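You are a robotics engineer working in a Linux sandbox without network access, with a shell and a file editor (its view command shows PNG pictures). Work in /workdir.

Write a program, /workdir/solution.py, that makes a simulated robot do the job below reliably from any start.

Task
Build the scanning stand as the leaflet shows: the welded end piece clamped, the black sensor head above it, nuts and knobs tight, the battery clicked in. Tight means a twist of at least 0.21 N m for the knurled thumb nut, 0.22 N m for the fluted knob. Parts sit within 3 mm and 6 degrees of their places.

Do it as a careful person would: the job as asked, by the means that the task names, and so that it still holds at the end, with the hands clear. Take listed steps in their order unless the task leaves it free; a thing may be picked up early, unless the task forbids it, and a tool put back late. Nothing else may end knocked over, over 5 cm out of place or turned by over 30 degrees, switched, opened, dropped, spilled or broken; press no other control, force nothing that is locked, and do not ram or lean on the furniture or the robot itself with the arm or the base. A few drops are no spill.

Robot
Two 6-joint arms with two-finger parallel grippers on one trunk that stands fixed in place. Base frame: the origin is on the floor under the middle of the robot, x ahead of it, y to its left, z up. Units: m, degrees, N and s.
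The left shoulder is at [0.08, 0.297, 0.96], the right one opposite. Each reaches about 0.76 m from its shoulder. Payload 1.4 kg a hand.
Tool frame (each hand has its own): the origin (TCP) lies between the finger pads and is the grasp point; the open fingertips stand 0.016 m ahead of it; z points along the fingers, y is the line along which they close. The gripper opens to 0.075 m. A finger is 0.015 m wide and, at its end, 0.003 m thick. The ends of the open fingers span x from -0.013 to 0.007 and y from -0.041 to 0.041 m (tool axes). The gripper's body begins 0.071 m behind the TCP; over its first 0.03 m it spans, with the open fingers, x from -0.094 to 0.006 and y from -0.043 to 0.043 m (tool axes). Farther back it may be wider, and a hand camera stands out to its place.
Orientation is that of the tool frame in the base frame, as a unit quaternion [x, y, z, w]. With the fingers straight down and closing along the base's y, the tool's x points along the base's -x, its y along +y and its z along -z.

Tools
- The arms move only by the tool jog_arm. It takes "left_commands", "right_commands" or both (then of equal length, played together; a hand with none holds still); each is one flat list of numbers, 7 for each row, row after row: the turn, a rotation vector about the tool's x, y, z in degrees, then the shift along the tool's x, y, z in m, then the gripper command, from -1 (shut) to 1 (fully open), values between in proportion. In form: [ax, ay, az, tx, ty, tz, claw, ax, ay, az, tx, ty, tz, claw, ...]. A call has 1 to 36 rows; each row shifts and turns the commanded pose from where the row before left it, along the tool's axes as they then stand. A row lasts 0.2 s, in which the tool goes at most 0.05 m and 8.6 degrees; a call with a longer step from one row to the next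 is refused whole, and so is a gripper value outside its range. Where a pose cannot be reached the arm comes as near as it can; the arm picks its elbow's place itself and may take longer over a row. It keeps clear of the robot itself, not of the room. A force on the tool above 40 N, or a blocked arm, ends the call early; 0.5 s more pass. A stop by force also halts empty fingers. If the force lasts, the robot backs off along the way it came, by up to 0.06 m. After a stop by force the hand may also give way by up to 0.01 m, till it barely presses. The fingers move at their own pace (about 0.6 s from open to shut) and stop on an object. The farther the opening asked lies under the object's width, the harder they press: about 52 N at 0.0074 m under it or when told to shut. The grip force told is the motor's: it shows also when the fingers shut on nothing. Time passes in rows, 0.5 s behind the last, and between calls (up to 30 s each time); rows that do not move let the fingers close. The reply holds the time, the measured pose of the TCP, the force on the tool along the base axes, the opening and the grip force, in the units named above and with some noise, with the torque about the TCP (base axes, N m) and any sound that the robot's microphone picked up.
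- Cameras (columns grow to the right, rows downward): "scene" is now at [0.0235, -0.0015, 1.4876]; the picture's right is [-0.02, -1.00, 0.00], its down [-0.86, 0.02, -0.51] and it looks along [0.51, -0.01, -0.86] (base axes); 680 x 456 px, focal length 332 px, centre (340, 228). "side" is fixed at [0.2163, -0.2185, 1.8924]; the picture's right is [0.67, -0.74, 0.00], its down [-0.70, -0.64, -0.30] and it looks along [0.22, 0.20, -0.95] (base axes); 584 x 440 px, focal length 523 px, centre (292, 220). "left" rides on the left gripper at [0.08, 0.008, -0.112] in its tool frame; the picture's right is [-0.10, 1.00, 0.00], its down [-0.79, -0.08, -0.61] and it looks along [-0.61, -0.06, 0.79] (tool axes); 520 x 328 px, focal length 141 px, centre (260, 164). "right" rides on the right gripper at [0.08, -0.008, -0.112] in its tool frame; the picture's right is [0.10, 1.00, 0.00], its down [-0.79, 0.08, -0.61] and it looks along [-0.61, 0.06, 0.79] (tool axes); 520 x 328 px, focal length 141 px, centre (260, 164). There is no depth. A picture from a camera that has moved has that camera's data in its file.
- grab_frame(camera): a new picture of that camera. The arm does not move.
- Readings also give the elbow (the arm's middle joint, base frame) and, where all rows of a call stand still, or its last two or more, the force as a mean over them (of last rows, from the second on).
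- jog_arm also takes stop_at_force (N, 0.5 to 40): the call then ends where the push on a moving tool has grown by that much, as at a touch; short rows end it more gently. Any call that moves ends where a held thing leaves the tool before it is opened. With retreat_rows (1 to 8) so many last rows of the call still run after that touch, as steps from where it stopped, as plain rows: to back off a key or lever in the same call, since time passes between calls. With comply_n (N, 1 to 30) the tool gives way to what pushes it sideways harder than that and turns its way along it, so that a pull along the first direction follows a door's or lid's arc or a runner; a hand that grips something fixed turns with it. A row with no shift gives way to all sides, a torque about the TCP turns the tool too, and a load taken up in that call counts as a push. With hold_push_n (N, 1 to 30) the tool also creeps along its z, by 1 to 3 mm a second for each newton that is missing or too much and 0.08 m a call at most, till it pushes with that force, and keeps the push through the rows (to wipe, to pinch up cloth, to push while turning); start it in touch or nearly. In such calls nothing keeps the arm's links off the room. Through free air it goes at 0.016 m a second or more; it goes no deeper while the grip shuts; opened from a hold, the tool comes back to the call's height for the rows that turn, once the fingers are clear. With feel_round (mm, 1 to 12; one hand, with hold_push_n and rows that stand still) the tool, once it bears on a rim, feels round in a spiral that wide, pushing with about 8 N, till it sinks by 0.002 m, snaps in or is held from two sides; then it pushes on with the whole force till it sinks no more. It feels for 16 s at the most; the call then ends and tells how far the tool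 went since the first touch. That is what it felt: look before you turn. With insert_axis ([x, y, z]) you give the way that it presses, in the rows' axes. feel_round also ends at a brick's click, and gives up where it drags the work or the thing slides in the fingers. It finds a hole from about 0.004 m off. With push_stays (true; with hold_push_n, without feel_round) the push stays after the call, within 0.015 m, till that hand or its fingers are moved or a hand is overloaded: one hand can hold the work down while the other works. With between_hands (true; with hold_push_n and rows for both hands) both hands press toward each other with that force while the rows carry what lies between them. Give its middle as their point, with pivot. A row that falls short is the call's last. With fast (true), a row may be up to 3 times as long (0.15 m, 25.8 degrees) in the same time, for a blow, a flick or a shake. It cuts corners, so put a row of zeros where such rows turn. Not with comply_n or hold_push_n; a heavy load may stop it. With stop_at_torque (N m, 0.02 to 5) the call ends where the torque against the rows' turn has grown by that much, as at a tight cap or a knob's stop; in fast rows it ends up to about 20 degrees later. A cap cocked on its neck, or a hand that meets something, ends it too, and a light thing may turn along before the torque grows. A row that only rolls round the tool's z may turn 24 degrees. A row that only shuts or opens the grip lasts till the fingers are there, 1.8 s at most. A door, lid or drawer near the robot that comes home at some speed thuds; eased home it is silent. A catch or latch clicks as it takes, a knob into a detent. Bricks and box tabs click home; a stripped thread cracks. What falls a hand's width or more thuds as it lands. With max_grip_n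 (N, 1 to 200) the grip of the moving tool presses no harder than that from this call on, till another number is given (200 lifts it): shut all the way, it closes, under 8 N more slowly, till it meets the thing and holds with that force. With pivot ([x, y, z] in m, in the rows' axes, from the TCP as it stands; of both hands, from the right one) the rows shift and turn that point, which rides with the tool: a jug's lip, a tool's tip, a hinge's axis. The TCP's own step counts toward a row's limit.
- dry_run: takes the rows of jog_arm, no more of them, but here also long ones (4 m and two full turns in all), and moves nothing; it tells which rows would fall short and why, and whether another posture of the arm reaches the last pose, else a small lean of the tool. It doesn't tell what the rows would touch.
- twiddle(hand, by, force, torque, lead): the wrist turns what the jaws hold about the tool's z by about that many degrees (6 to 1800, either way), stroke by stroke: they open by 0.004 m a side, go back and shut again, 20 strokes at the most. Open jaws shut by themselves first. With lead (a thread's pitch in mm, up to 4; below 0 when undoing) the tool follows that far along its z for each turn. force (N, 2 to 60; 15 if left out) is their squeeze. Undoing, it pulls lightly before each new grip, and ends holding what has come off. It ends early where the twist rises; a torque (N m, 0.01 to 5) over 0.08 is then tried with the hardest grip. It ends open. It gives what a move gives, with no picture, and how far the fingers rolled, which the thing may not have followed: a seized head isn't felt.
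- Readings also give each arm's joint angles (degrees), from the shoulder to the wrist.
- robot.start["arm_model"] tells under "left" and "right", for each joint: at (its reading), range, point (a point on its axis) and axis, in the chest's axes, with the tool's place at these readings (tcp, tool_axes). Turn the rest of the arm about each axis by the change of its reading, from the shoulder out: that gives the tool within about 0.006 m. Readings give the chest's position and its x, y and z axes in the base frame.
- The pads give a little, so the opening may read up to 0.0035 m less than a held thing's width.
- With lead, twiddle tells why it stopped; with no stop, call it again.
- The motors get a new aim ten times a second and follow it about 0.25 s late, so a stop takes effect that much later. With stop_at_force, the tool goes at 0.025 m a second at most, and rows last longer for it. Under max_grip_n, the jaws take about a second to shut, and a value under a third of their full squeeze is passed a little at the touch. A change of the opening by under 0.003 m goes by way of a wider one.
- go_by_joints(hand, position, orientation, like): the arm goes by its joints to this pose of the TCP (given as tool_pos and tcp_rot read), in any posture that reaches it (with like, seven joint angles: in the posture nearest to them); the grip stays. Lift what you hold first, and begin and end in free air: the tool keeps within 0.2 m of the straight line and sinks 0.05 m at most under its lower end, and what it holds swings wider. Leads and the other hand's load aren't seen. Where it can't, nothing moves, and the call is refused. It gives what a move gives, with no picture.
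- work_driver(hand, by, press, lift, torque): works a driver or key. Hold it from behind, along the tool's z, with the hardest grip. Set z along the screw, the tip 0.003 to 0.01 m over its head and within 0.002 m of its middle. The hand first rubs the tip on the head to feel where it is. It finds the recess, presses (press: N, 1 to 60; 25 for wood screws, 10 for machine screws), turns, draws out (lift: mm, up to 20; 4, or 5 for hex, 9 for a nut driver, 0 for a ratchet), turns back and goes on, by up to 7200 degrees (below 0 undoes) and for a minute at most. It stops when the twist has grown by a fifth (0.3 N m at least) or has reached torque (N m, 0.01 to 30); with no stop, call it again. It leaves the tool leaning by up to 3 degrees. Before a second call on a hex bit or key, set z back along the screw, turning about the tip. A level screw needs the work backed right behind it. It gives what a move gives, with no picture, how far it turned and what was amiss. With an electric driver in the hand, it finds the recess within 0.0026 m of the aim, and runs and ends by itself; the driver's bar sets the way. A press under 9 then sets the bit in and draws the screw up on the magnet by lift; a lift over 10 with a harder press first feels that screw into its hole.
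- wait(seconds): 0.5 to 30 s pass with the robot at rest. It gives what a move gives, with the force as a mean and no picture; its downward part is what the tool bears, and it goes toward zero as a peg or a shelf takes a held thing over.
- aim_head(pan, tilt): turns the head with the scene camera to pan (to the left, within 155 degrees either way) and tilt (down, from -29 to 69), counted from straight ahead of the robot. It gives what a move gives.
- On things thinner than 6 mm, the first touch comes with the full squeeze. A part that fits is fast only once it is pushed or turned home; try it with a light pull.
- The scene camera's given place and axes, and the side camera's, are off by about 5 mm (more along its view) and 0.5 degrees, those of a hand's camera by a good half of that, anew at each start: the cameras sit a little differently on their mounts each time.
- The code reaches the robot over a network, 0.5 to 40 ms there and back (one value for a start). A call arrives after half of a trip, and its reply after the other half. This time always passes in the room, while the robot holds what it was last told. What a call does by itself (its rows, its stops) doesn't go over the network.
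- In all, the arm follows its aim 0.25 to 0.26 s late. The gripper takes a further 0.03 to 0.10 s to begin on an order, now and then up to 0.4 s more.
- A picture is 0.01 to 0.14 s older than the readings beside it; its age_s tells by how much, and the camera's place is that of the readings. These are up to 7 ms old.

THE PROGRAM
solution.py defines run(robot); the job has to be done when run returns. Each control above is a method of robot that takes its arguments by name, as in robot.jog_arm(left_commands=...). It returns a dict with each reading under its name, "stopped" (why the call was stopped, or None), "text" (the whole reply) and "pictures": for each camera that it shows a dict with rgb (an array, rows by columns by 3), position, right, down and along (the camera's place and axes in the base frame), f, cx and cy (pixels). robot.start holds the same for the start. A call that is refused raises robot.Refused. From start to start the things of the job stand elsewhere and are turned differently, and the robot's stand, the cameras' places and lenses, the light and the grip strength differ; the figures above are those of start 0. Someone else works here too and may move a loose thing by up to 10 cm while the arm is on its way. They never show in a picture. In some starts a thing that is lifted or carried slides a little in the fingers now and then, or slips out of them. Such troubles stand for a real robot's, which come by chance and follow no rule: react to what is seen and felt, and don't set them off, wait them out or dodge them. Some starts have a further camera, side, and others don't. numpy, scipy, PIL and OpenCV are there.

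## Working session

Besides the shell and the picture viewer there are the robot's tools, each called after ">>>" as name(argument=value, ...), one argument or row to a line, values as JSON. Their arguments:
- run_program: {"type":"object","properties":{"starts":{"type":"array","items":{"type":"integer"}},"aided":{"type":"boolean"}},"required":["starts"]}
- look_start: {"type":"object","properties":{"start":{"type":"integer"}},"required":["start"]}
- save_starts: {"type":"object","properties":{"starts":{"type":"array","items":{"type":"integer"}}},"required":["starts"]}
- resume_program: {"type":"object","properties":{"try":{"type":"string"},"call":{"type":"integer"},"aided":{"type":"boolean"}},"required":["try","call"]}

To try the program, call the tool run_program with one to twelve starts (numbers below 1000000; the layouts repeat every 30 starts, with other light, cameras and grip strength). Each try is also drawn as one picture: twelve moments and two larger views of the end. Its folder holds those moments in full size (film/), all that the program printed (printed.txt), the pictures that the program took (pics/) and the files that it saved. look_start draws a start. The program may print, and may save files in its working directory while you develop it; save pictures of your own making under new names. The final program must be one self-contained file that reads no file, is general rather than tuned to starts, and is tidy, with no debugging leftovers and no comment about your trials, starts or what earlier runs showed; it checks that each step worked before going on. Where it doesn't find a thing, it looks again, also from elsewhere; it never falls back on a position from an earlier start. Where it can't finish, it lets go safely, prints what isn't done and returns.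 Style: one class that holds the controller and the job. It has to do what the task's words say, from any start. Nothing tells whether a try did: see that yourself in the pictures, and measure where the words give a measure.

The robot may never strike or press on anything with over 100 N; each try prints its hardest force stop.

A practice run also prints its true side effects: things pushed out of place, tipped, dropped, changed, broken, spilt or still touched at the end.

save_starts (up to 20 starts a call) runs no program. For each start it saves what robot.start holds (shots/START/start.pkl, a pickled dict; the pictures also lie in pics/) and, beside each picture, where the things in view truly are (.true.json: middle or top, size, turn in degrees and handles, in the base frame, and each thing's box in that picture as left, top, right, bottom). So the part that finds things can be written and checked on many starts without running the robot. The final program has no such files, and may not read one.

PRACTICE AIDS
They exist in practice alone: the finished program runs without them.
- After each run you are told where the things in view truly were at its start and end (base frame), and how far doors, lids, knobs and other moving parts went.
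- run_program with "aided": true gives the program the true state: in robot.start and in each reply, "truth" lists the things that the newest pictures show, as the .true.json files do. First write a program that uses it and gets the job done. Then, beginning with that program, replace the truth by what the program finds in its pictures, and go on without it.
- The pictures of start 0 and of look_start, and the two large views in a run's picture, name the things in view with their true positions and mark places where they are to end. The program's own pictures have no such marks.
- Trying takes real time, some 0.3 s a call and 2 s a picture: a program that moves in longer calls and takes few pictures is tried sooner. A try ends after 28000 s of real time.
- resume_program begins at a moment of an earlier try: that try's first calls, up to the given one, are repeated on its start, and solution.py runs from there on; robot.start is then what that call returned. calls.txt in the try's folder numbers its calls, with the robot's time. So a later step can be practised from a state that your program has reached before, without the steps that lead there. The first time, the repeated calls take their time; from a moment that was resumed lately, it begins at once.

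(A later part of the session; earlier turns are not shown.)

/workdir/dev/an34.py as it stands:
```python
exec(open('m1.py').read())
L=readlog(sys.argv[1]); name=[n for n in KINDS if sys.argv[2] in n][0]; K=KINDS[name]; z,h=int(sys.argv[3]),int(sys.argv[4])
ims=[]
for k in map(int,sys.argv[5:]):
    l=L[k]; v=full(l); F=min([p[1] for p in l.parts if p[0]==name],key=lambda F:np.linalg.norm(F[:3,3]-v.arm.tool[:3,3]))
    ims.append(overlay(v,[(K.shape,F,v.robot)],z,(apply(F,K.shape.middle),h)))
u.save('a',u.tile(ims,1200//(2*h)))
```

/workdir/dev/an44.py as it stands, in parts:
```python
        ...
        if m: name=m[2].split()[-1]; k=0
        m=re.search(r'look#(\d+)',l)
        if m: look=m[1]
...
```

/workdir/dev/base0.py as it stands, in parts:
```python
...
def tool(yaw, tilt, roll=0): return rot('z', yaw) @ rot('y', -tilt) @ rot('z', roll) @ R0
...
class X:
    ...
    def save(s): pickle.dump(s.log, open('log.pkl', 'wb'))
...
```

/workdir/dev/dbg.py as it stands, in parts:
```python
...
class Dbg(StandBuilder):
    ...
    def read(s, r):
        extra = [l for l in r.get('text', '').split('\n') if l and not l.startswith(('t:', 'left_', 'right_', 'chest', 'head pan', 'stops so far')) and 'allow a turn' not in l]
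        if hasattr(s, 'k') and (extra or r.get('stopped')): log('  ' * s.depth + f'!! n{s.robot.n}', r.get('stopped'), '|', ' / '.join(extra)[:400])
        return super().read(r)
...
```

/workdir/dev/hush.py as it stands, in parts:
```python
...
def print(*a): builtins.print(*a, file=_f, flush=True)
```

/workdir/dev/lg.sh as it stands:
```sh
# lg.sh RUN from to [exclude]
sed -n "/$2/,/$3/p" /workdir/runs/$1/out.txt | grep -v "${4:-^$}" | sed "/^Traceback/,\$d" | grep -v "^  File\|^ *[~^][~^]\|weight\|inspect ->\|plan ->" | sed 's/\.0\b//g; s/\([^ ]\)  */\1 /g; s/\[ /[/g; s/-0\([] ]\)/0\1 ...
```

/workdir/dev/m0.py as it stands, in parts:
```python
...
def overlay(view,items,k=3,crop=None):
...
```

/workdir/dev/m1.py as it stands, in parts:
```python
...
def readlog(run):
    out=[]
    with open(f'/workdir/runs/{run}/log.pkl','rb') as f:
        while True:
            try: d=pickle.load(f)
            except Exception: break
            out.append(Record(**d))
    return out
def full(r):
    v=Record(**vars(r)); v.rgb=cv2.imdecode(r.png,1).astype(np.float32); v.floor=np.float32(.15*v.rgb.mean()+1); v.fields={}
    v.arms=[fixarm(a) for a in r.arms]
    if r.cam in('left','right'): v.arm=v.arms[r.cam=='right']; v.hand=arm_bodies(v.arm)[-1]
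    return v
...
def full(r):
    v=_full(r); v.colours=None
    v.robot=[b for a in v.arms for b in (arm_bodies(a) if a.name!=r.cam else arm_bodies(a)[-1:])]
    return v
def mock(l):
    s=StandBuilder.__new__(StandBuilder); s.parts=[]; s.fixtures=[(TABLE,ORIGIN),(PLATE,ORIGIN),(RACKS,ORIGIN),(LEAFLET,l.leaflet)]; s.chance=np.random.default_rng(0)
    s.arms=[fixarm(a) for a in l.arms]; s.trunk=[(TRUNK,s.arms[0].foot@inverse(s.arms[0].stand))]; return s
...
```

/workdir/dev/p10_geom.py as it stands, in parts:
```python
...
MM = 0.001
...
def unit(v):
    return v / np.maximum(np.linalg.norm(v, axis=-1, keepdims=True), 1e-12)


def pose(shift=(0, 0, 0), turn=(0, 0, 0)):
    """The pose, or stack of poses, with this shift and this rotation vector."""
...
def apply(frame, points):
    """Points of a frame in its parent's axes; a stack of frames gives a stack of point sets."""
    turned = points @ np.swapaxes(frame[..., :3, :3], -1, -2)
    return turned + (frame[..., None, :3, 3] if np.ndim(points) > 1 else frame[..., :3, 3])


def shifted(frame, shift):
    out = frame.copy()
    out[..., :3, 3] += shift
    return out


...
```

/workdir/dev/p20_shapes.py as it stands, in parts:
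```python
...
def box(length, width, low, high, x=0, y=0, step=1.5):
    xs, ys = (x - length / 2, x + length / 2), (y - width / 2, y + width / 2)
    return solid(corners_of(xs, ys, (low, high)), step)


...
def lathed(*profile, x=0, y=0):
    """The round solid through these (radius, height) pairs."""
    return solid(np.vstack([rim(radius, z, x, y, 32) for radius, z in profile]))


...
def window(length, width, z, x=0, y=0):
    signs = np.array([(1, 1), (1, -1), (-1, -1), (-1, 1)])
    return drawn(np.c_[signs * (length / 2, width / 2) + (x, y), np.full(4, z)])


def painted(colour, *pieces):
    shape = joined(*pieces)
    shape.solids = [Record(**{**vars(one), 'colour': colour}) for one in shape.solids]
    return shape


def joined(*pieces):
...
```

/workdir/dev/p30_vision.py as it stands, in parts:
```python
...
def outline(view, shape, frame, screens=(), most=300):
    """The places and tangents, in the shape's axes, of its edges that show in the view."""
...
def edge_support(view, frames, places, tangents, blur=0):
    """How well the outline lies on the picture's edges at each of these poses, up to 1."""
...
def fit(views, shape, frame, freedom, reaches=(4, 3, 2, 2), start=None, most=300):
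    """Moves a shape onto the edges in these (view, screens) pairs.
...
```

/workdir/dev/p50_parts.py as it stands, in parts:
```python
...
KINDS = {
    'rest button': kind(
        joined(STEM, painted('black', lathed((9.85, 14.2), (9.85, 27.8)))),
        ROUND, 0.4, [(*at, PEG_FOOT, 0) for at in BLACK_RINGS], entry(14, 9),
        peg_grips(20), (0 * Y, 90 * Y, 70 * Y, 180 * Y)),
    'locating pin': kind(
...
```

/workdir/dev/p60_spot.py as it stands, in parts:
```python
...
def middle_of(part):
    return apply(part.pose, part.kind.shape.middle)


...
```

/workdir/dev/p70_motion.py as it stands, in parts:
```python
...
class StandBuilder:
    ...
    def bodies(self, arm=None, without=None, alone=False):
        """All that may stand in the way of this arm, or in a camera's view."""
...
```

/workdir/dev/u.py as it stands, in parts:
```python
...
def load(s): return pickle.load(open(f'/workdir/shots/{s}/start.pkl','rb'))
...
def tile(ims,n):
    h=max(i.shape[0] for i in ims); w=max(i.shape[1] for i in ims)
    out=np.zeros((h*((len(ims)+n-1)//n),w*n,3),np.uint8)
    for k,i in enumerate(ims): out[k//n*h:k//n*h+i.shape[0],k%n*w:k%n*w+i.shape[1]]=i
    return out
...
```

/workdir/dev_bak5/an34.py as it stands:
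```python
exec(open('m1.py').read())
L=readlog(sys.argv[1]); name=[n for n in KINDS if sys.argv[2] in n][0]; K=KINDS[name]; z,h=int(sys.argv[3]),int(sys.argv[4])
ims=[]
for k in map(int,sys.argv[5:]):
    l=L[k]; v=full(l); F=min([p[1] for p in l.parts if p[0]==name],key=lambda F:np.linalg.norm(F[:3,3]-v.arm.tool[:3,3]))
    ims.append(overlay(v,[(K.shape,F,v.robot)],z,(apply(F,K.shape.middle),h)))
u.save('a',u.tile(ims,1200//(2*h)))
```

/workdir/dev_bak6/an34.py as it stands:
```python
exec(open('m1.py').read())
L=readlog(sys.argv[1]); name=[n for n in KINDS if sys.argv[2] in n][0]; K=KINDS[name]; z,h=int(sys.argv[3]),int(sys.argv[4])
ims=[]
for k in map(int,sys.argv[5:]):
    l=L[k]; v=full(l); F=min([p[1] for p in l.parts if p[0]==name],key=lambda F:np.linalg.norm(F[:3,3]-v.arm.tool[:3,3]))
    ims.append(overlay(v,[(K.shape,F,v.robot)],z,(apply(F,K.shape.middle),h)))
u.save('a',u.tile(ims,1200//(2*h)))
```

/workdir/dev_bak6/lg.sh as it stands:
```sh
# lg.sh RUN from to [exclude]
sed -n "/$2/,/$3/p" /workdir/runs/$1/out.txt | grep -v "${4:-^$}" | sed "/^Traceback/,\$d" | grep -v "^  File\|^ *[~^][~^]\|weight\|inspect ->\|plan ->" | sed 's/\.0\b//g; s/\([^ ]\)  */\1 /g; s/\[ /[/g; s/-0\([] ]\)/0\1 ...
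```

View /workdir/v/a.png

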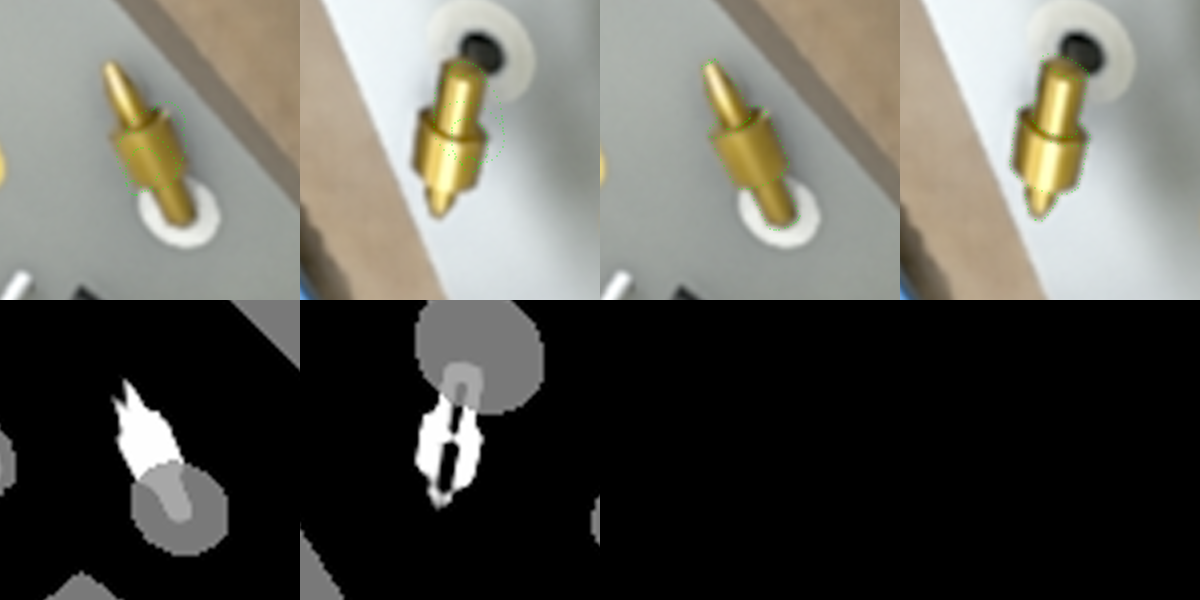

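```bash
cd /workdir/dev; cat > an52.py <<'E'
exec(open('m1.py').read())
SL=(0,3,6,10,14,18,23)
rows=[]
for run in sys.argv[2:]:
    L=readlog(run)
    for k,l in enumerate(L):
        if not l.held or l.cam=='scene': continue
        v=full(l); arm=v.arm; name,F=l.held[0]; K=KINDS[name]
        if np.linalg.norm(F[:3,3]-arm.tool[:3,3])>.2: continue
        s=mock(l); s.parts=[Record(name=n,kind=KINDS[n],pose=G,seat=st) for n,G,st in l.parts if not np.allclose(G,F)]
        arm=s.arms[l.cam=='right']; part=Record(name=name,kind=K,pose=F)
        axes, freedom = arm.tool[:3, :3], np.zeros((6, 5))
        turns = axes * (0.6, 2.0, 0.01 if K.round else 0.5)
        lever = middle_of(part) - apply(F, arm.grip.point)
        freedom[:3, 0] = unit(np.cross(axes[:, 1], middle_of(part) - v.pose[:3, 3])) * 1.5 * MM
        freedom[:3, 1] = axes[:, 1] * 0.5 * MM
        freedom[:, 2:] = np.r_[np.cross(np.radians(turns.T), lever).T, turns]
        down=unit(axes[:, 1] * axes[2, 1] - Z); scr=v.robot + s.bodies(arm)[1:]; out=[]
        for sl in SL:
            o=fit([(v,scr)],K.shape,shifted(F,sl*MM*down),freedom,(5,4,3,2,2,2))
            pl,tg=outline(v,K.shape,o.pose,scr)
            out.append((o.found,o.count,o.amounts@o.amounts,edge_support(v,o.pose,pl,tg) if len(pl) else 0,(apply(o.pose,K.shape.middle)-middle_of(part))@down*1e3))
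        rows.append((run,k,name,np.array(out)))
pickle.dump(rows,open(sys.argv[1],'wb'))
E
export OMP_NUM_THREADS=1; cd /workdir/runs; A=$(ls -d 030_*); B=$(ls -d 028_*); cd ../dev; (python3 an52.py /tmp/h1.pkl $A & python3 an52.py /tmp/h2.pkl $B; wait); python3 - <<'E'
import pickle,numpy as np
np.set_printoptions(precision=2,suppress=True,linewidth=200,floatmode='fixed')
R=pickle.load(open('/tmp/h1.pkl','rb'))+pickle.load(open('/tmp/h2.pkl','rb')); print(len(R))
for run,k,n,o in R:
    sc=o[:,0]+o[:,3]-.03*o[:,2]; j=sc.argmax()
    if j and sc[j]-sc[0]>.09 and o[j,4]-o[0,4]>2: print(run,k,n[-6:],'gain %.2f'%(sc[j]-sc[0]),o[0],'->',o[j])
E
```

```text
666
030_start1 99 r head gain 0.35 [  0.55 206.00   2.24   0.36  -0.10] -> [  0.76 179.00   1.51   0.48   5.95]
030_start1 109 attery gain 0.48 [  0.50 114.00   0.81   0.42  -0.96] -> [  0.84 124.00   1.78   0.59   6.98]
030_start1 111 attery gain 0.30 [ 0.73 89.00  0.80  0.52  0.37] -> [ 0.83 84.00  0.12  0.70 17.79]
030_start1 112 attery gain 0.24 [  0.75 126.00   5.59   0.52  -0.28] -> [ 0.80 92.00  0.46  0.55 18.20]
030_start1 115 attery gain 0.20 [  0.65 124.00   0.33   0.26   0.40] -> [ 0.76 94.00  3.63  0.46 17.78]
030_start1 120 attery gain 0.14 [  0.69 125.00   0.45   0.56  -0.15] -> [ 0.83 87.00  1.42  0.59 17.38]
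030_start1 121 attery gain 0.31 [ 0.69 91.00  0.27  0.44  0.26] -> [ 0.80 80.00  0.76  0.65 17.87]
030_start10 59 button gain 0.38 [ 0.21 48.00  0.16  0.06 -0.33] -> [ 0.46 59.00  2.27  0.26  7.84]
030_start10 61 button gain 0.47 [ 0.24 17.00  0.02 -0.05 -0.20] -> [ 0.48 21.00  1.23  0.22  7.61]
030_start12 38 bridge gain 0.74 [  0.58 214.00   9.68   0.56   0.37] -> [  0.82 206.00   0.38   0.79   6.10]
030_start12 49 r head gain 0.16 [  0.57 208.00   8.84   0.42  -0.58] -> [  0.65 203.00   2.53   0.32   2.40]
030_start13 35 button gain 0.11 [ 0.86 37.00  0.39  0.48  0.42] -> [ 0.85 33.00  0.72  0.62  3.12]
030_start13 36 button gain 0.12 [ 0.82 40.00  0.10  0.56  0.09] -> [ 1.00 35.00  0.52  0.52  2.89]
030_start13 37 button gain 0.12 [ 0.78 40.00  0.19  0.46 -0.05] -> [ 0.93 30.00  2.82  0.50  4.87]
030_start13 55 e post gain 0.16 [  0.85 133.00   0.16   0.43  -0.05] -> [  0.94 177.00   1.17   0.52  14.83]
030_start13 58 e post gain 0.14 [  0.93 137.00   0.13   0.60   0.16] -> [  0.99 157.00   0.36   0.69  14.75]
030_start13 59 e post gain 0.10 [  0.95 133.00   0.07   0.65  -0.18] -> [  1.00 159.00   0.53   0.71  14.34]
030_start13 60 e post gain 0.10 [  0.94 134.00   0.11   0.64  -0.09] -> [  0.98 158.00   0.21   0.71  14.56]
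030_start13 64 e post gain 0.12 [  0.95 145.00   0.04   0.59   0.04] -> [  0.99 154.00   0.12   0.68  13.99]
030_start13 65 e post gain 0.17 [  0.90 146.00   0.03   0.50   0.03] -> [  0.97 155.00   0.18   0.60  14.03]
030_start13 66 e post gain 0.20 [  0.91 146.00   0.09   0.58  -0.05] -> [  0.98 158.00   0.17   0.71  13.87]
030_start13 67 e post gain 0.13 [  0.95 148.00   0.04   0.65   0.22] -> [  1.00 161.00   0.32   0.73  13.76]
030_start13 68 e post gain 0.16 [  0.91 148.00   0.02   0.59  -0.08] -> [  0.98 157.00   0.06   0.67  13.75]
030_start13 69 e post gain 0.20 [  0.91 147.00   0.05   0.54   0.05] -> [  0.99 179.00   0.33   0.67  13.88]
030_start13 70 e post gain 0.14 [  0.91 148.00   0.04   0.60  -0.06] -> [  0.99 179.00   0.37   0.67  13.86]
030_start15 39 bridge gain 0.13 [  0.47 287.00   1.60   0.42  -0.31] -> [  0.62 288.00   1.55   0.41   3.05]
030_start19 46 button gain 0.11 [ 0.42 77.00  0.76  0.20 -0.41] -> [ 0.50 42.00  2.29  0.28 21.94]
030_start19 63 button gain 0.23 [ 0.75 52.00  0.08  0.50 -0.03] -> [ 0.90 51.00  0.98  0.60 10.19]
030_start19 136 ng pin gain 0.16 [ 0.57 51.00  0.46  0.15 -0.30] -> [ 0.69 26.00  0.46  0.19 13.50]
030_start24 52 button gain 0.17 [ 0.96 25.00  0.06  0.68 -0.03] -> [ 1.00 22.00  1.34  0.84  5.87]
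030_start24 58 button gain 0.13 [ 0.61 28.00  0.06  0.45  0.09] -> [ 0.68 28.00  0.71  0.53  2.59]
030_start24 67 button gain 0.11 [ 0.85 39.00  0.12  0.45  0.10] -> [ 0.86 35.00  0.84  0.57  2.35]
030_start28 30 button gain 0.12 [ 0.69 29.00  0.31  0.41  0.22] -> [ 0.70 27.00  0.28  0.52  2.78]
030_start28 40 button gain 0.15 [ 0.65 17.00  0.64  0.76  0.09] -> [ 0.94 17.00  0.25  0.61  9.95]
030_start28 90  clamp gain 0.10 [ 0.74 90.00  0.25  0.46  0.26] -> [ 0.82 33.00  1.52  0.53 23.85]
030_start8 72 ng pin gain 0.11 [ 0.86 50.00  0.43  0.67 -0.02] -> [ 0.94 50.00  0.25  0.70  5.98]
030_start8 91  clamp gain 0.11 [ 0.91 95.00  0.92  0.67 -0.12] -> [ 0.93 95.00  1.16  0.76  1.98]
030_start8 93  clamp gain 0.12 [ 0.92 96.00  0.91  0.64  0.01] -> [ 0.92 95.00  1.19  0.77  2.21]
030_start8 103  clamp gain 0.46 [ 0.80 75.00  0.06  0.40  0.18] -> [ 0.92 12.00  0.57  0.76 13.57]
030_start9 98 d knob gain 0.10 [ 0.93 46.00  0.10  0.63  0.06] -> [ 0.89 36.00  0.41  0.79 18.08]
028_start1 59 r head gain 0.11 [  0.60 195.00   1.95   0.48   0.97] -> [  0.74 178.00   2.76   0.48  12.31]
028_start1 60 r head gain 0.14 [  0.59 196.00   0.89   0.47   0.23] -> [  0.68 180.00   0.92   0.51   9.48]
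028_start1 62 r head gain 0.17 [  0.68 174.00   1.66   0.53   0.00] -> [  0.83 113.00   1.61   0.55   9.83]
028_start1 63 r head gain 0.10 [  0.67 196.00   1.28   0.46   0.06] -> [  0.71 181.00   0.37   0.48   2.75]
028_start1 66 r head gain 0.40 [  0.74 179.00   1.37   0.46  -1.18] -> [  0.90 105.00   0.78   0.68   9.03]
028_start10 81 ng pin gain 0.10 [ 0.92 37.00  0.10  0.57  0.15] -> [ 0.89 19.00  0.13  0.69 13.51]
028_start12 44 r head gain 0.10 [  0.55 190.00   0.90   0.40   0.45] -> [  0.69 210.00   1.51   0.37   5.20]
028_start12 57 attery gain 0.10 [  0.86 118.00   4.64   0.74   0.13] -> [  0.92 115.00   3.93   0.75   2.33]
028_start15 37 bridge gain 0.19 [  0.44 287.00   2.87   0.37  -0.77] -> [  0.52 288.00   4.16   0.51   5.08]
028_start15 38 bridge gain 0.11 [  0.43 288.00   0.77   0.33   0.41] -> [  0.48 290.00   0.46   0.38   9.79]
028_start15 39 bridge gain 0.45 [  0.42 287.00   0.83   0.36   0.33] -> [  0.91 286.00  17.41   0.82   3.44]
028_start15 57 r head gain 0.09 [  0.81 187.00   4.78   0.62  -0.05] -> [  0.85 186.00   1.92   0.59   5.86]
028_start15 59 r head gain 0.09 [  0.78 190.00   1.99   0.62  -0.04] -> [  0.84 185.00   1.02   0.62   5.92]
028_start15 82 attery gain 0.23 [ 0.93 40.00  0.02  0.72  0.07] -> [ 0.98 41.00  0.11  0.90  2.81]
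028_start15 88 d knob gain 0.10 [ 0.95 44.00  0.27  0.73  0.04] -> [ 0.98 44.00  0.83  0.82  3.00]
028_start27 65  piece gain 0.34 [  0.65 243.00   6.12   0.40   1.30] -> [  0.76 246.00   3.71   0.57   6.25]
028_start27 66  piece gain 0.11 [  0.66 239.00   0.10   0.37   0.09] -> [  0.77 239.00   3.90   0.48   5.05]
028_start27 67  piece gain 0.15 [  0.65 232.00   0.11   0.34  -0.01] -> [  0.79 228.00   3.50   0.46   5.06]
028_start27 68  piece gain 0.17 [  0.67 239.00   0.02   0.36   0.06] -> [  0.82 238.00   3.91   0.50   5.03]
028_start27 69  piece gain 0.12 [  0.67 233.00   0.02   0.37   0.01] -> [  0.77 229.00   3.15   0.48   4.96]
028_start27 71  piece gain 0.13 [  0.66 232.00   0.07   0.37   0.05] -> [  0.79 230.00   3.02   0.46   4.99]
028_start27 72  piece gain 0.15 [  0.67 239.00   0.03   0.39  -0.01] -> [  0.81 239.00   2.74   0.49   5.00]
028_start27 73  piece gain 0.11 [  0.63 231.00   0.03   0.37   0.00] -> [  0.77 230.00   4.08   0.47   4.95]
028_start27 75  piece gain 0.14 [  0.64 230.00   0.15   0.34   0.03] -> [  0.74 228.00   3.24   0.47   4.99]
028_start27 76  piece gain 0.15 [  0.64 240.00   0.06   0.36  -0.03] -> [  0.72 238.00   2.26   0.49   5.07]
028_start27 77  piece gain 0.15 [  0.66 231.00   0.07   0.33   0.06] -> [  0.78 229.00   3.51   0.46   5.02]
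028_start27 78  piece gain 0.10 [  0.66 239.00   0.02   0.36  -0.04] -> [  0.75 239.00   3.87   0.48   4.99]
028_start27 80  piece gain 0.11 [  0.66 238.00   0.08   0.35  -0.15] -> [  0.77 237.00   3.32   0.44   4.86]
028_start27 81  piece gain 0.09 [  0.69 228.00   0.01   0.34   0.02] -> [  0.75 227.00   3.44   0.48   5.05]
028_start27 82  piece gain 0.10 [  0.69 237.00   0.04   0.34  -0.06] -> [  0.79 239.00   3.95   0.46   4.97]
028_start27 83  piece gain 0.20 [  0.63 232.00   0.06   0.34   0.05] -> [  0.76 227.00   2.12   0.47   5.12]
028_start27 84  piece gain 0.16 [  0.67 236.00   0.13   0.33  -0.05] -> [  0.77 237.00   2.28   0.44   5.05]
028_start27 85  piece gain 0.21 [  0.65 230.00   0.46   0.35   0.02] -> [  0.80 225.00   2.53   0.47   5.06]
028_start27 87  piece gain 0.12 [  0.68 237.00   1.96   0.43   0.14] -> [  0.74 234.00   2.47   0.50   2.45]
028_start4 40 button gain 0.10 [ 0.91 35.00  0.01  0.44  0.06] -> [ 0.97 39.00  0.91  0.51  2.31]
028_start4 60 ng pin gain 0.15 [ 0.80 51.00  0.30  0.37 -0.34] -> [ 0.86 49.00  1.33  0.49  2.50]
028_start9 72 attery gain 0.45 [  0.71 117.00   2.21   0.43  -1.13] -> [  0.94 124.00   1.63   0.64   3.13]
028_start9 73 attery gain 0.54 [  0.69 117.00   3.62   0.44   0.28] -> [  0.93 123.00   5.56   0.80   4.94]
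028_start9 74 attery gain 0.70 [  0.65 117.00   3.23   0.42   0.06] -> [  0.99 123.00   4.61   0.82   4.76]
```

```bash
cd /workdir/dev; rm -f ../v/*; cat > an53.py <<'E'
exec(open('m1.py').read())
ims=[]; z=int(sys.argv[1])
for a in sys.argv[2:]:
    run,ks=a.split(':'); L=readlog(run)
    for k in map(int,ks.split(',')):
        l=L[k]; v=full(l); name,F=l.held[0] if l.held else min([p[:2] for p in l.parts],key=lambda p:np.linalg.norm(apply(p[1],KINDS[p[0]].shape.middle)-v.arm.tool[:3,3]))
        K=KINDS[name]; im=overlay(v,[(K.shape,F,v.robot)],z,(apply(F,K.shape.middle),200)); cv2.putText(im,f'{run[4:]} {k}',(5,20),0,.6,(255,0,255),2); ims.append(im)
u.save('a',u.tile(ims,3))
E
python3 an53.py 3 030_start12:36,37,38 030_start1:97,98,99 028_start9:71,72,73
```

```text
(no output)
```

View /workdir/v/a.png

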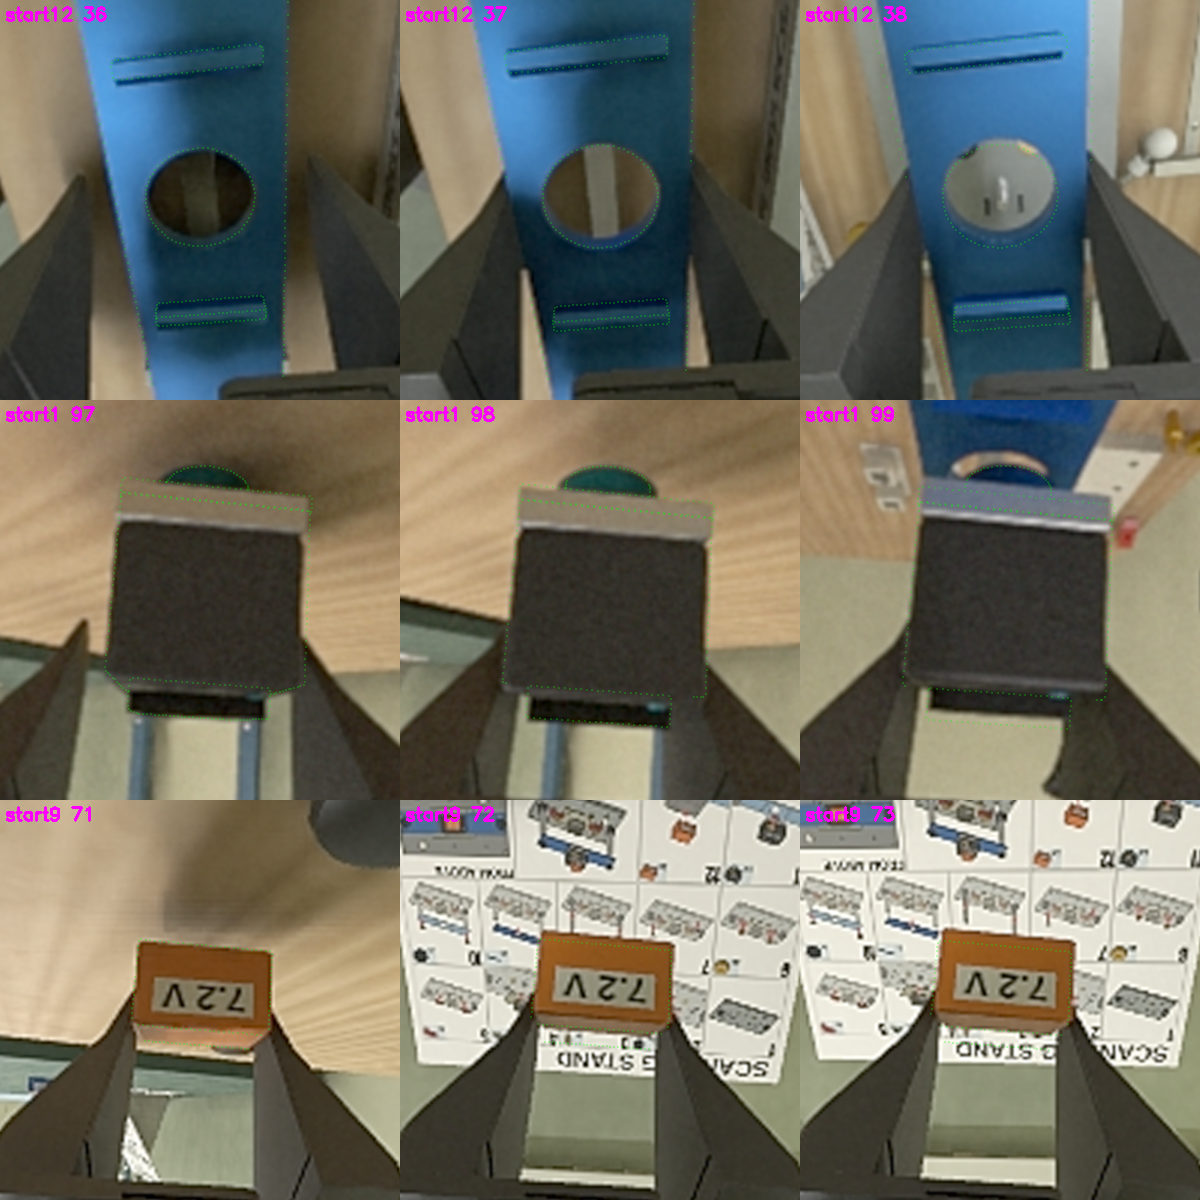

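```bash
cd /workdir/dev; rm -f ../v/*; grep -n "head\|battery" /workdir/runs/030_start1/out.txt | cut -c1-150 | head -24; sed -n '/fit_part.*head 0/,$p' /workdir/runs/030_start1/out.txt | grep -o "look#[0-9]*\|^ *inspect n\|^ *confirm n\|^ *pick n\|^ *place n" | tr -d ' ' | tr '\n' ' '; sed -n '/fit_part.*head 0/,$p' /workdir/runs/030_start15/out.txt | grep -o "look#[0-9]*\|^ *inspect n\|^ *confirm n\|^ *pick n\|^ *place n" | tr -d ' ' | tr '\n' ' '
```

```text
364:fit_part n485 t857 black sensor head 0
365:  inspect n485 t857 black sensor head
368:    measured black sensor head [  24.2 -293.9   -0.2   -0.6   -0.5  131.1] 2.7 true-mine [-0.8 -0.9 -0.1] yaw 130.0
369:    inspect -> black sensor head
370:  plan n493 t870 black sensor head target[  0.9  -0.5 160.0   0.0   0.0  89.9] seat 0
372:  pick n493 t870 black sensor head right grip[ -2.1   0.0  55.7   0.0 135.0   0.0] -> [  0.9  -0.5 160.0   0.0   0.0  89.9] seat 0 c0.0 q[ 26.9  4
397:  confirm n517 t905 right black sensor head
400:    sitting black sensor head True score 1.25 found 0.71/401 [-2.0 -0.0  0.2  0.6  1.4 -0.1] true-mine [-1.9 -0.5 -0.3] yaw -90.0
402:fit_part n524 t919 battery 0
403:  inspect n524 t919 battery
406:    measured battery [ 137.4 -115.3   -1.1   -1.1    0.8  158.2] 2.7 
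407:    inspect -> battery
408:  plan n530 t930 battery target[ -1.1  -0.5 234.5   0.0   0.0  89.8] seat 0
410:  pick n530 t930 battery right grip[  -0.0   -5.5   26.9 -106.7  106.7   34.7] -> [ -1.1  -0.5 234.5  -0.0   0.0 -90.2] seat 0 c0.0 q[ 40.7  38.8 
617:  confirm n726 t1139 right battery
619:    sitting battery True score 1.00 found 0.94/117 [ 0.8 -0.3 -0.3 -0.2 -5.1 -0.0] 
inspectn look#94 look#95 pickn look#96 look#97 placen look#98 look#99 look#100 look#101 confirmn look#102 look#103 inspectn look#104 look#105 pickn look#106 look#107 placen look#108 look#109 look#110 look#111 look#112 look#113 look#114 look#115 look#116 look#117 look#118 look#119 look#120 look#121 confirmn look#122 inspectn look#109 look#110 pickn look#111 look#112 placen look#113 look#114 inspectn look#115 look#116 pickn look#117 look#118 placen look#119 look#120 look#121 look#122 confirmn look#123 look#124 
```

```bash
cd /workdir/dev; rm -f ../v/*; python3 an34.py 030_start1 head 4 200 94 95 96 102 103 122; sh lg.sh 030_start1 "fit_part.*battery" "snap n" "look#" | head -60
```

```text
fit_part n524 t919 battery 0
  inspect n524 t919 battery
    measured battery [137.4 -115.3 -1.1 -1.1 0.8 158.2] 2.7 
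  plan n530 t930 battery target[-1.1 -0.5 234.5 0 0 89.8] seat 0
  pick n530 t930 battery right grip[0 -5.5 26.9 -106.7 106.7 34.7] -> [-1.1 -0.5 234.5 0 0 -90.2] seat 0 c0 q[40.7 38.8 -38.4 -28.8 -22.2 -35.3]
    track -> found 0.79/151 amt [0.3 0.1 0.1 0.9 -0.3 -0.4]
    track -> found 0.77/145 amt [0 0.4 1 0 0 -0.1]
  place n538 t940 gap 43.4 force [-1.6 -0.3 -3.7] hold err [-1.4 0 -2.6 0 -0.2 0]
  hold found 0.78/115 amt [-0.5 0.4 0.1 0.2 -0.1] > [139.2 -113.2 -220.7 -1 0.2 67.1] -3.7
  hold found 0.82/125 amt [-0.5 -0.5 0 0.7 -0.2] > [0.7 1.8 11.6 0.2 1.5 0.5] -3.5
  insert n542 t947 right [-1.1 -0.5 234.5 0 0 -90.2]
    hook n542 t947 right [-1.1 -0.5 240.5 0 0 -90.2]
      hold found 0.86/125 amt [0 -0.2 0 0.4 0] > [1.6 2.5 11.9 3.5 -3.2 -0.3] 1.9
      b [0 0 -2.5] > [-0.3 1.3 7.1 3.7 -3.8 -0.1] 5.3
      b [-0.3 -0.4 -2.5] > [-0.1 0.5 6 3.5 -3.7 -0.1] 2.1
      b [-0.6 -0.8 -2.5] > [-1.8 0.2 3.7 3.4 -3.5 0] -0.5
      b [-0.7 -1.3 -2.5] > [-1.4 -1.2 3.8 3.6 -3.7 -0.1] 4.6
      b [-1.4 -1.4 -2.5] > [-1.5 -1.6 3.3 3.6 -3.7 0] 2.5
      b [-1.8 -1.7 -2.5] > [-2 -1.5 3.4 3.6 -3.6 0] 3.9
      b [-2 -2.3 -2.5] > [-2.3 -1.7 3.3 3.6 -3.7 0] 1.1
      b [-2.3 -2.7 -2.5] > [-2.7 -1.9 3.3 3.6 -3.7 0.1] 3
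      b [-2.5 -3.1 -2.5] > [-3.8 -2.1 2.9 3.7 -3.7 0.2] -0.2
      b [-2.4 -3.8 -2.5] > [-4.4 -2.8 3 3.5 -3.7 0.1] 0
      hook -> True
    sink n556 t961 right [-1.1 -0.5 234.5 0 0 -90.2]
      b [0 0 -3.5] > [-4.3 0.2 2.6 1.3 -0.7 0] -5.2
      b [0.7 0 -3.5] > [-2.8 -0.8 3.1 1.1 -0.6 -0.1] 0.3
      b [1.4 0.3 -3.5] > [-2.3 -0.7 3.6 0.8 -0.6 0.2] -1.5
      b [1.7 1.2 -3.5] > [-1.4 0.1 4 1.1 -0.4 -1] -2.2
      b [2.4 -1.4 -3.5] > [0.1 -2.1 2.6 0.1 -1 1.2] 6
      b [-0.4 3 -3.5] > [-2.4 1.9 2.5 0.9 -0.2 1.7] 0.1
      b [1.7 -2.5 -3.5] > [-0.8 -2.3 3.1 0.5 -0.6 0.3] -0.7
      b [-0.1 3 -3.5] > [-2.4 2.5 2.7 1.3 0.1 0.4] 0.5
      b [1.6 -2.5 -3.5] > [-0.9 -2.2 2.5 0.1 0 -0.1] -2.2
      b [1.2 2.8 -3.5] > [-0.9 1.4 2.6 1.1 -0.3 -0.6] 0.5
      b [0.8 -2.9 -3.5] > [-1 -2.4 1.5 -0.4 -0.1 1.1] 5.1
    b [0 0 -2.5] > [-1.5 -0.5 1.8 0.2 -0.2 0.4] -0.2
    hold found 0.76/89 amt [0 0.1 -0.1 0 0.1] > [-1.1 -0.5 2.5 0.3 -0.3 0.4] -0.2
    snap n569 t974 right [-1.1 -0.5 234.5 0 0 -90.2]
```

View /workdir/v/a.png

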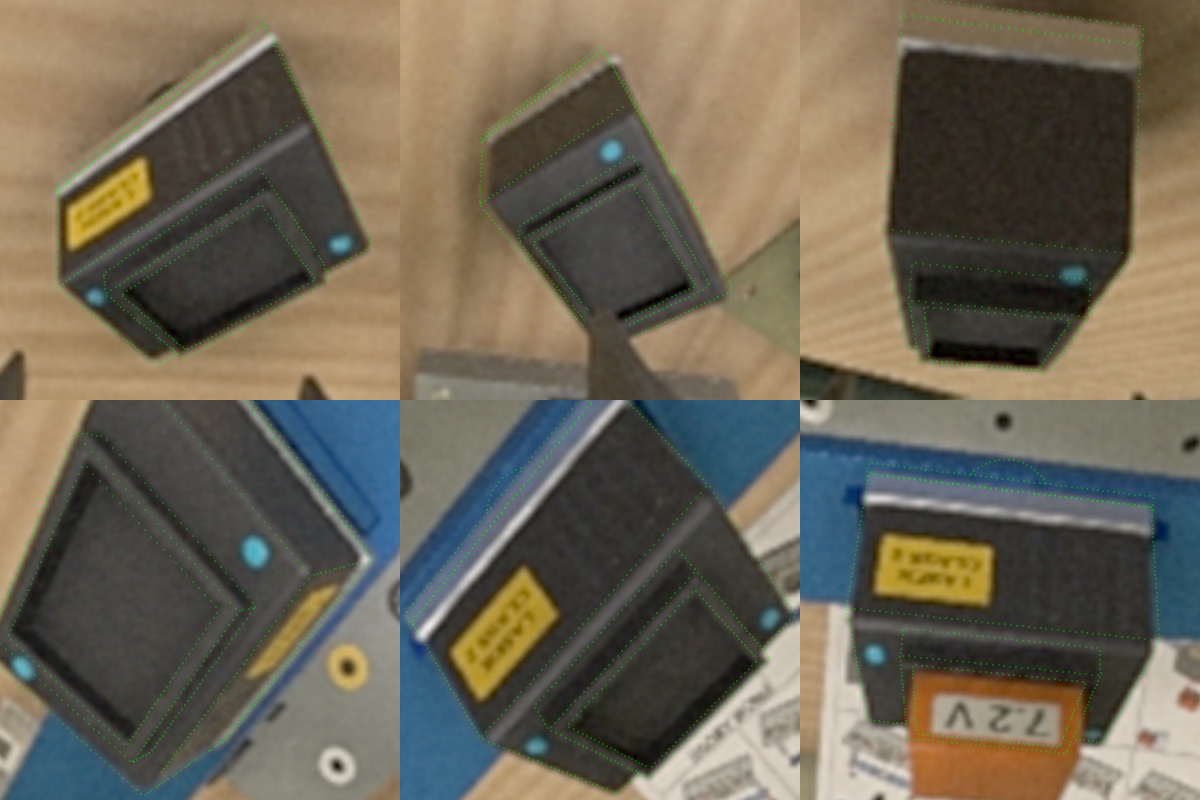

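```bash
cd /workdir/dev; cat > an54.py <<'E'
exec(open('m1.py').read())
import re
def groups(word):
    G=[]
    for f in glob.glob('/workdir/runs/0[23][08]_*/out.txt'):
        run=f.split('/')[3]; t=open(f).read(); ks=[]
        for m in re.finditer(r'(inspect|confirm) n\d+ t\d+ [a-z ]*'+word+r'\n(.*?)(measured|sitting)',t,re.S):
            k=list(map(int,re.findall(r'look#(\d+)',m[2])))
            if len(k)==2: ks.append(k+([k[1]+1,k[1]+2] if m[1]=='inspect' else []))
        if ks:
            L=readlog(run)
            for k in ks:
                if k[-1]>=len(L): continue
                F=[p[1] for p in L[k[-1]].parts if word in p[0]]
                if F: G.append((run,[full(L[j]) for j in k if L[j].cam!='scene' and L[j].anchored],F[0]))
    return [g for g in G if len(g[1])>=2]
def head(p): return joined(lathed((p[9], 0), (p[9], 22)), box(p[7], p[8], 22, p[0]), painted('black', box(p[1], p[2], p[0], p[3]), box(p[4], p[5], p[3], p[6]), window(p[10], p[11], p[6])))
def batt(p): return painted('orange', box(p[0],p[1],0,p[2]))
word=sys.argv[1]; mk,p={'head':(head,[33,77,47,72,51.2,39.4,80.5,80,50,15,45.2,33]),'battery':(batt,[43.6,31.6,28])}[word]; p=np.array(p,float)
G=groups(word); print([(g[0],len(g[1])) for g in G])
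def score(p):
    sh=mk(p); r=[]
    for i,(run,V,F) in enumerate(G):
        o=fit([(v,v.robot) for v in V],sh,F,np.diag([2*MM,2*MM,.3*MM,.3,.3,2]),(3,2,2,2))
        r.append((o.found,np.mean([edge_support(v,o.pose,*outline(v,sh,o.pose,v.robot)) for v in V])))
    return np.mean(r,0)
best=score(p); print(best)
for step in (1,.5):
  for i in range(len(p)):
    for d in (step,-step):
        while True:
            q=p.copy(); q[i]+=d; s=score(q)
            if s.sum()>best.sum()+.002: p,best=q,s
            else: break
  print(p,best)
E
export OMP_NUM_THREADS=1; python3 an54.py head > /tmp/a & python3 an54.py battery; wait; cat /tmp/a; sh lg.sh 030_start1 "snap n" "hook n" "look#" | grep -v "b \[0 0 -\(8\|12\|20\)\]" | head -50
```

```text
[('028_start1', 4), ('028_start15', 3), ('028_start15', 4), ('028_start9', 2), ('028_start12', 4), ('028_start12', 2), ('030_start1', 4)]
[ 0.77  0.67]
[ 43.60  30.60  27.00] [ 0.81  0.70]
[ 43.60  31.10  26.50] [ 0.82  0.71]
[('028_start1', 2), ('028_start1', 4), ('028_start1', 2), ('028_start15', 3), ('028_start15', 3), ('028_start9', 4), ('028_start9', 4), ('030_start15', 3), ('030_start15', 3), ('030_start15', 2), ('028_start12', 2), ('028_start12', 2), ('030_start9', 4), ('030_start9', 2), ('030_start1', 2), ('030_start1', 2), ('030_start19', 4), ('030_start12', 2), ('030_start12', 2)]
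[ 0.66  0.61]
[ 31.00  78.00  49.00  73.00  51.20  38.40  80.50  80.00  49.00  15.00  45.20  33.00] [ 0.74  0.63]
[ 31.00  78.00  49.00  73.00  51.20  38.40  80.50  80.50  49.00  15.00  45.20  33.00] [ 0.75  0.63]
    snap n569 t974 right [-1.1 -0.5 234.5 0 0 -90.2]
      b [0 0 -16] > [-4.1 -1.7 -0.6 0.2 0.5 0.6] 15.1
      b [0 0 -24] > [-7.5 -2.1 -4.5 -0.5 1.4 0.9] 21.4
      b [0 0 0] > [0.1 -2 2.8 0.4 -0.8 -0.2] -3.1
      snap -> False
    hook n577 t984 right [-1.4 -0.1 240.5 0 0 -90.2]
    snap n592 t997 right [-1.1 -0.5 234.5 0 0 -90.2]
      b [0 0 -16] > [7.4 -22.1 7.8 0.3 0.5 0.2] 12.1
      b [0 0 -24] > [6.8 -25.3 4 -0.3 1.2 0.3] 20.2
      b [0 0 0] > [12.4 -23.5 12.4 0.5 -0.5 -0.3] 2.1
      snap -> False
    hook n600 t1006 right [-2.2 0.5 240.5 0 0 -90.2]
    snap n628 t1035 right [-1.1 -0.5 234.5 0 0 -90.2]
      b [0 0 -16] > [-10.9 -1.2 1.3 0 0.8 0.7] 13.5
      b [0 0 -24] > [-12.5 -3 -2.7 -0.7 1.5 0.8] 22.6
      b [0 0 0] > [-8.8 1 5.7 0.3 -0.3 0] 1.7
      snap -> False
    hook n636 t1045 right [-1.3 0.1 240.5 0 0 -90.2]
    snap n663 t1071 right [-1.1 -0.5 234.5 0 0 -90.2]
      b [0 0 -16] > [-4.1 -0.9 3.8 -0.2 0.2 -0.3] 13.3
      b [0 0 -24] > [-6 -1.5 -0.3 -0.7 0.8 0.1] 21.4
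      b [0 0 0] > [0.5 -2.3 7.6 0 -0.7 -0.7] 2.1
      snap -> False
    hook n671 t1080 right [-0.5 0.2 240.5 0 0 -90.2]
    snap n684 t1092 right [-1.1 -0.5 234.5 0 0 -90.2]
      b [0 0 -16] > [-0.4 8.5 6.5 0.6 0.9 0.2] 8.9
      b [0 0 -24] > [-2.3 8.3 2.9 0.9 1.8 0.1] 17.2
      b [0 0 0] > [3.6 8.5 11.2 0.8 -0.1 -0.2] 2
      snap -> False
    hook n692 t1102 right [0.1 -2.1 240.5 0 0 -90.2]
    snap n721 t1131 right [-1.1 -0.5 234.5 0 0 -90.2]
      !! n722 None | heard: snap
      b [0 0 0] > [-3 0 0.1 -0.1 0.3 0.1] -8.7
      snap -> True
  release n723 t1134 right
    b [0 0 0] > [-4 0.7 0.7 0.1 0.1 0.2] 3
  confirm n726 t1139 right battery
    sitting battery True score 1.00 found 0.94/117 [0.8 -0.3 -0.3 -0.2 -5.1 0] 
END 1139
```

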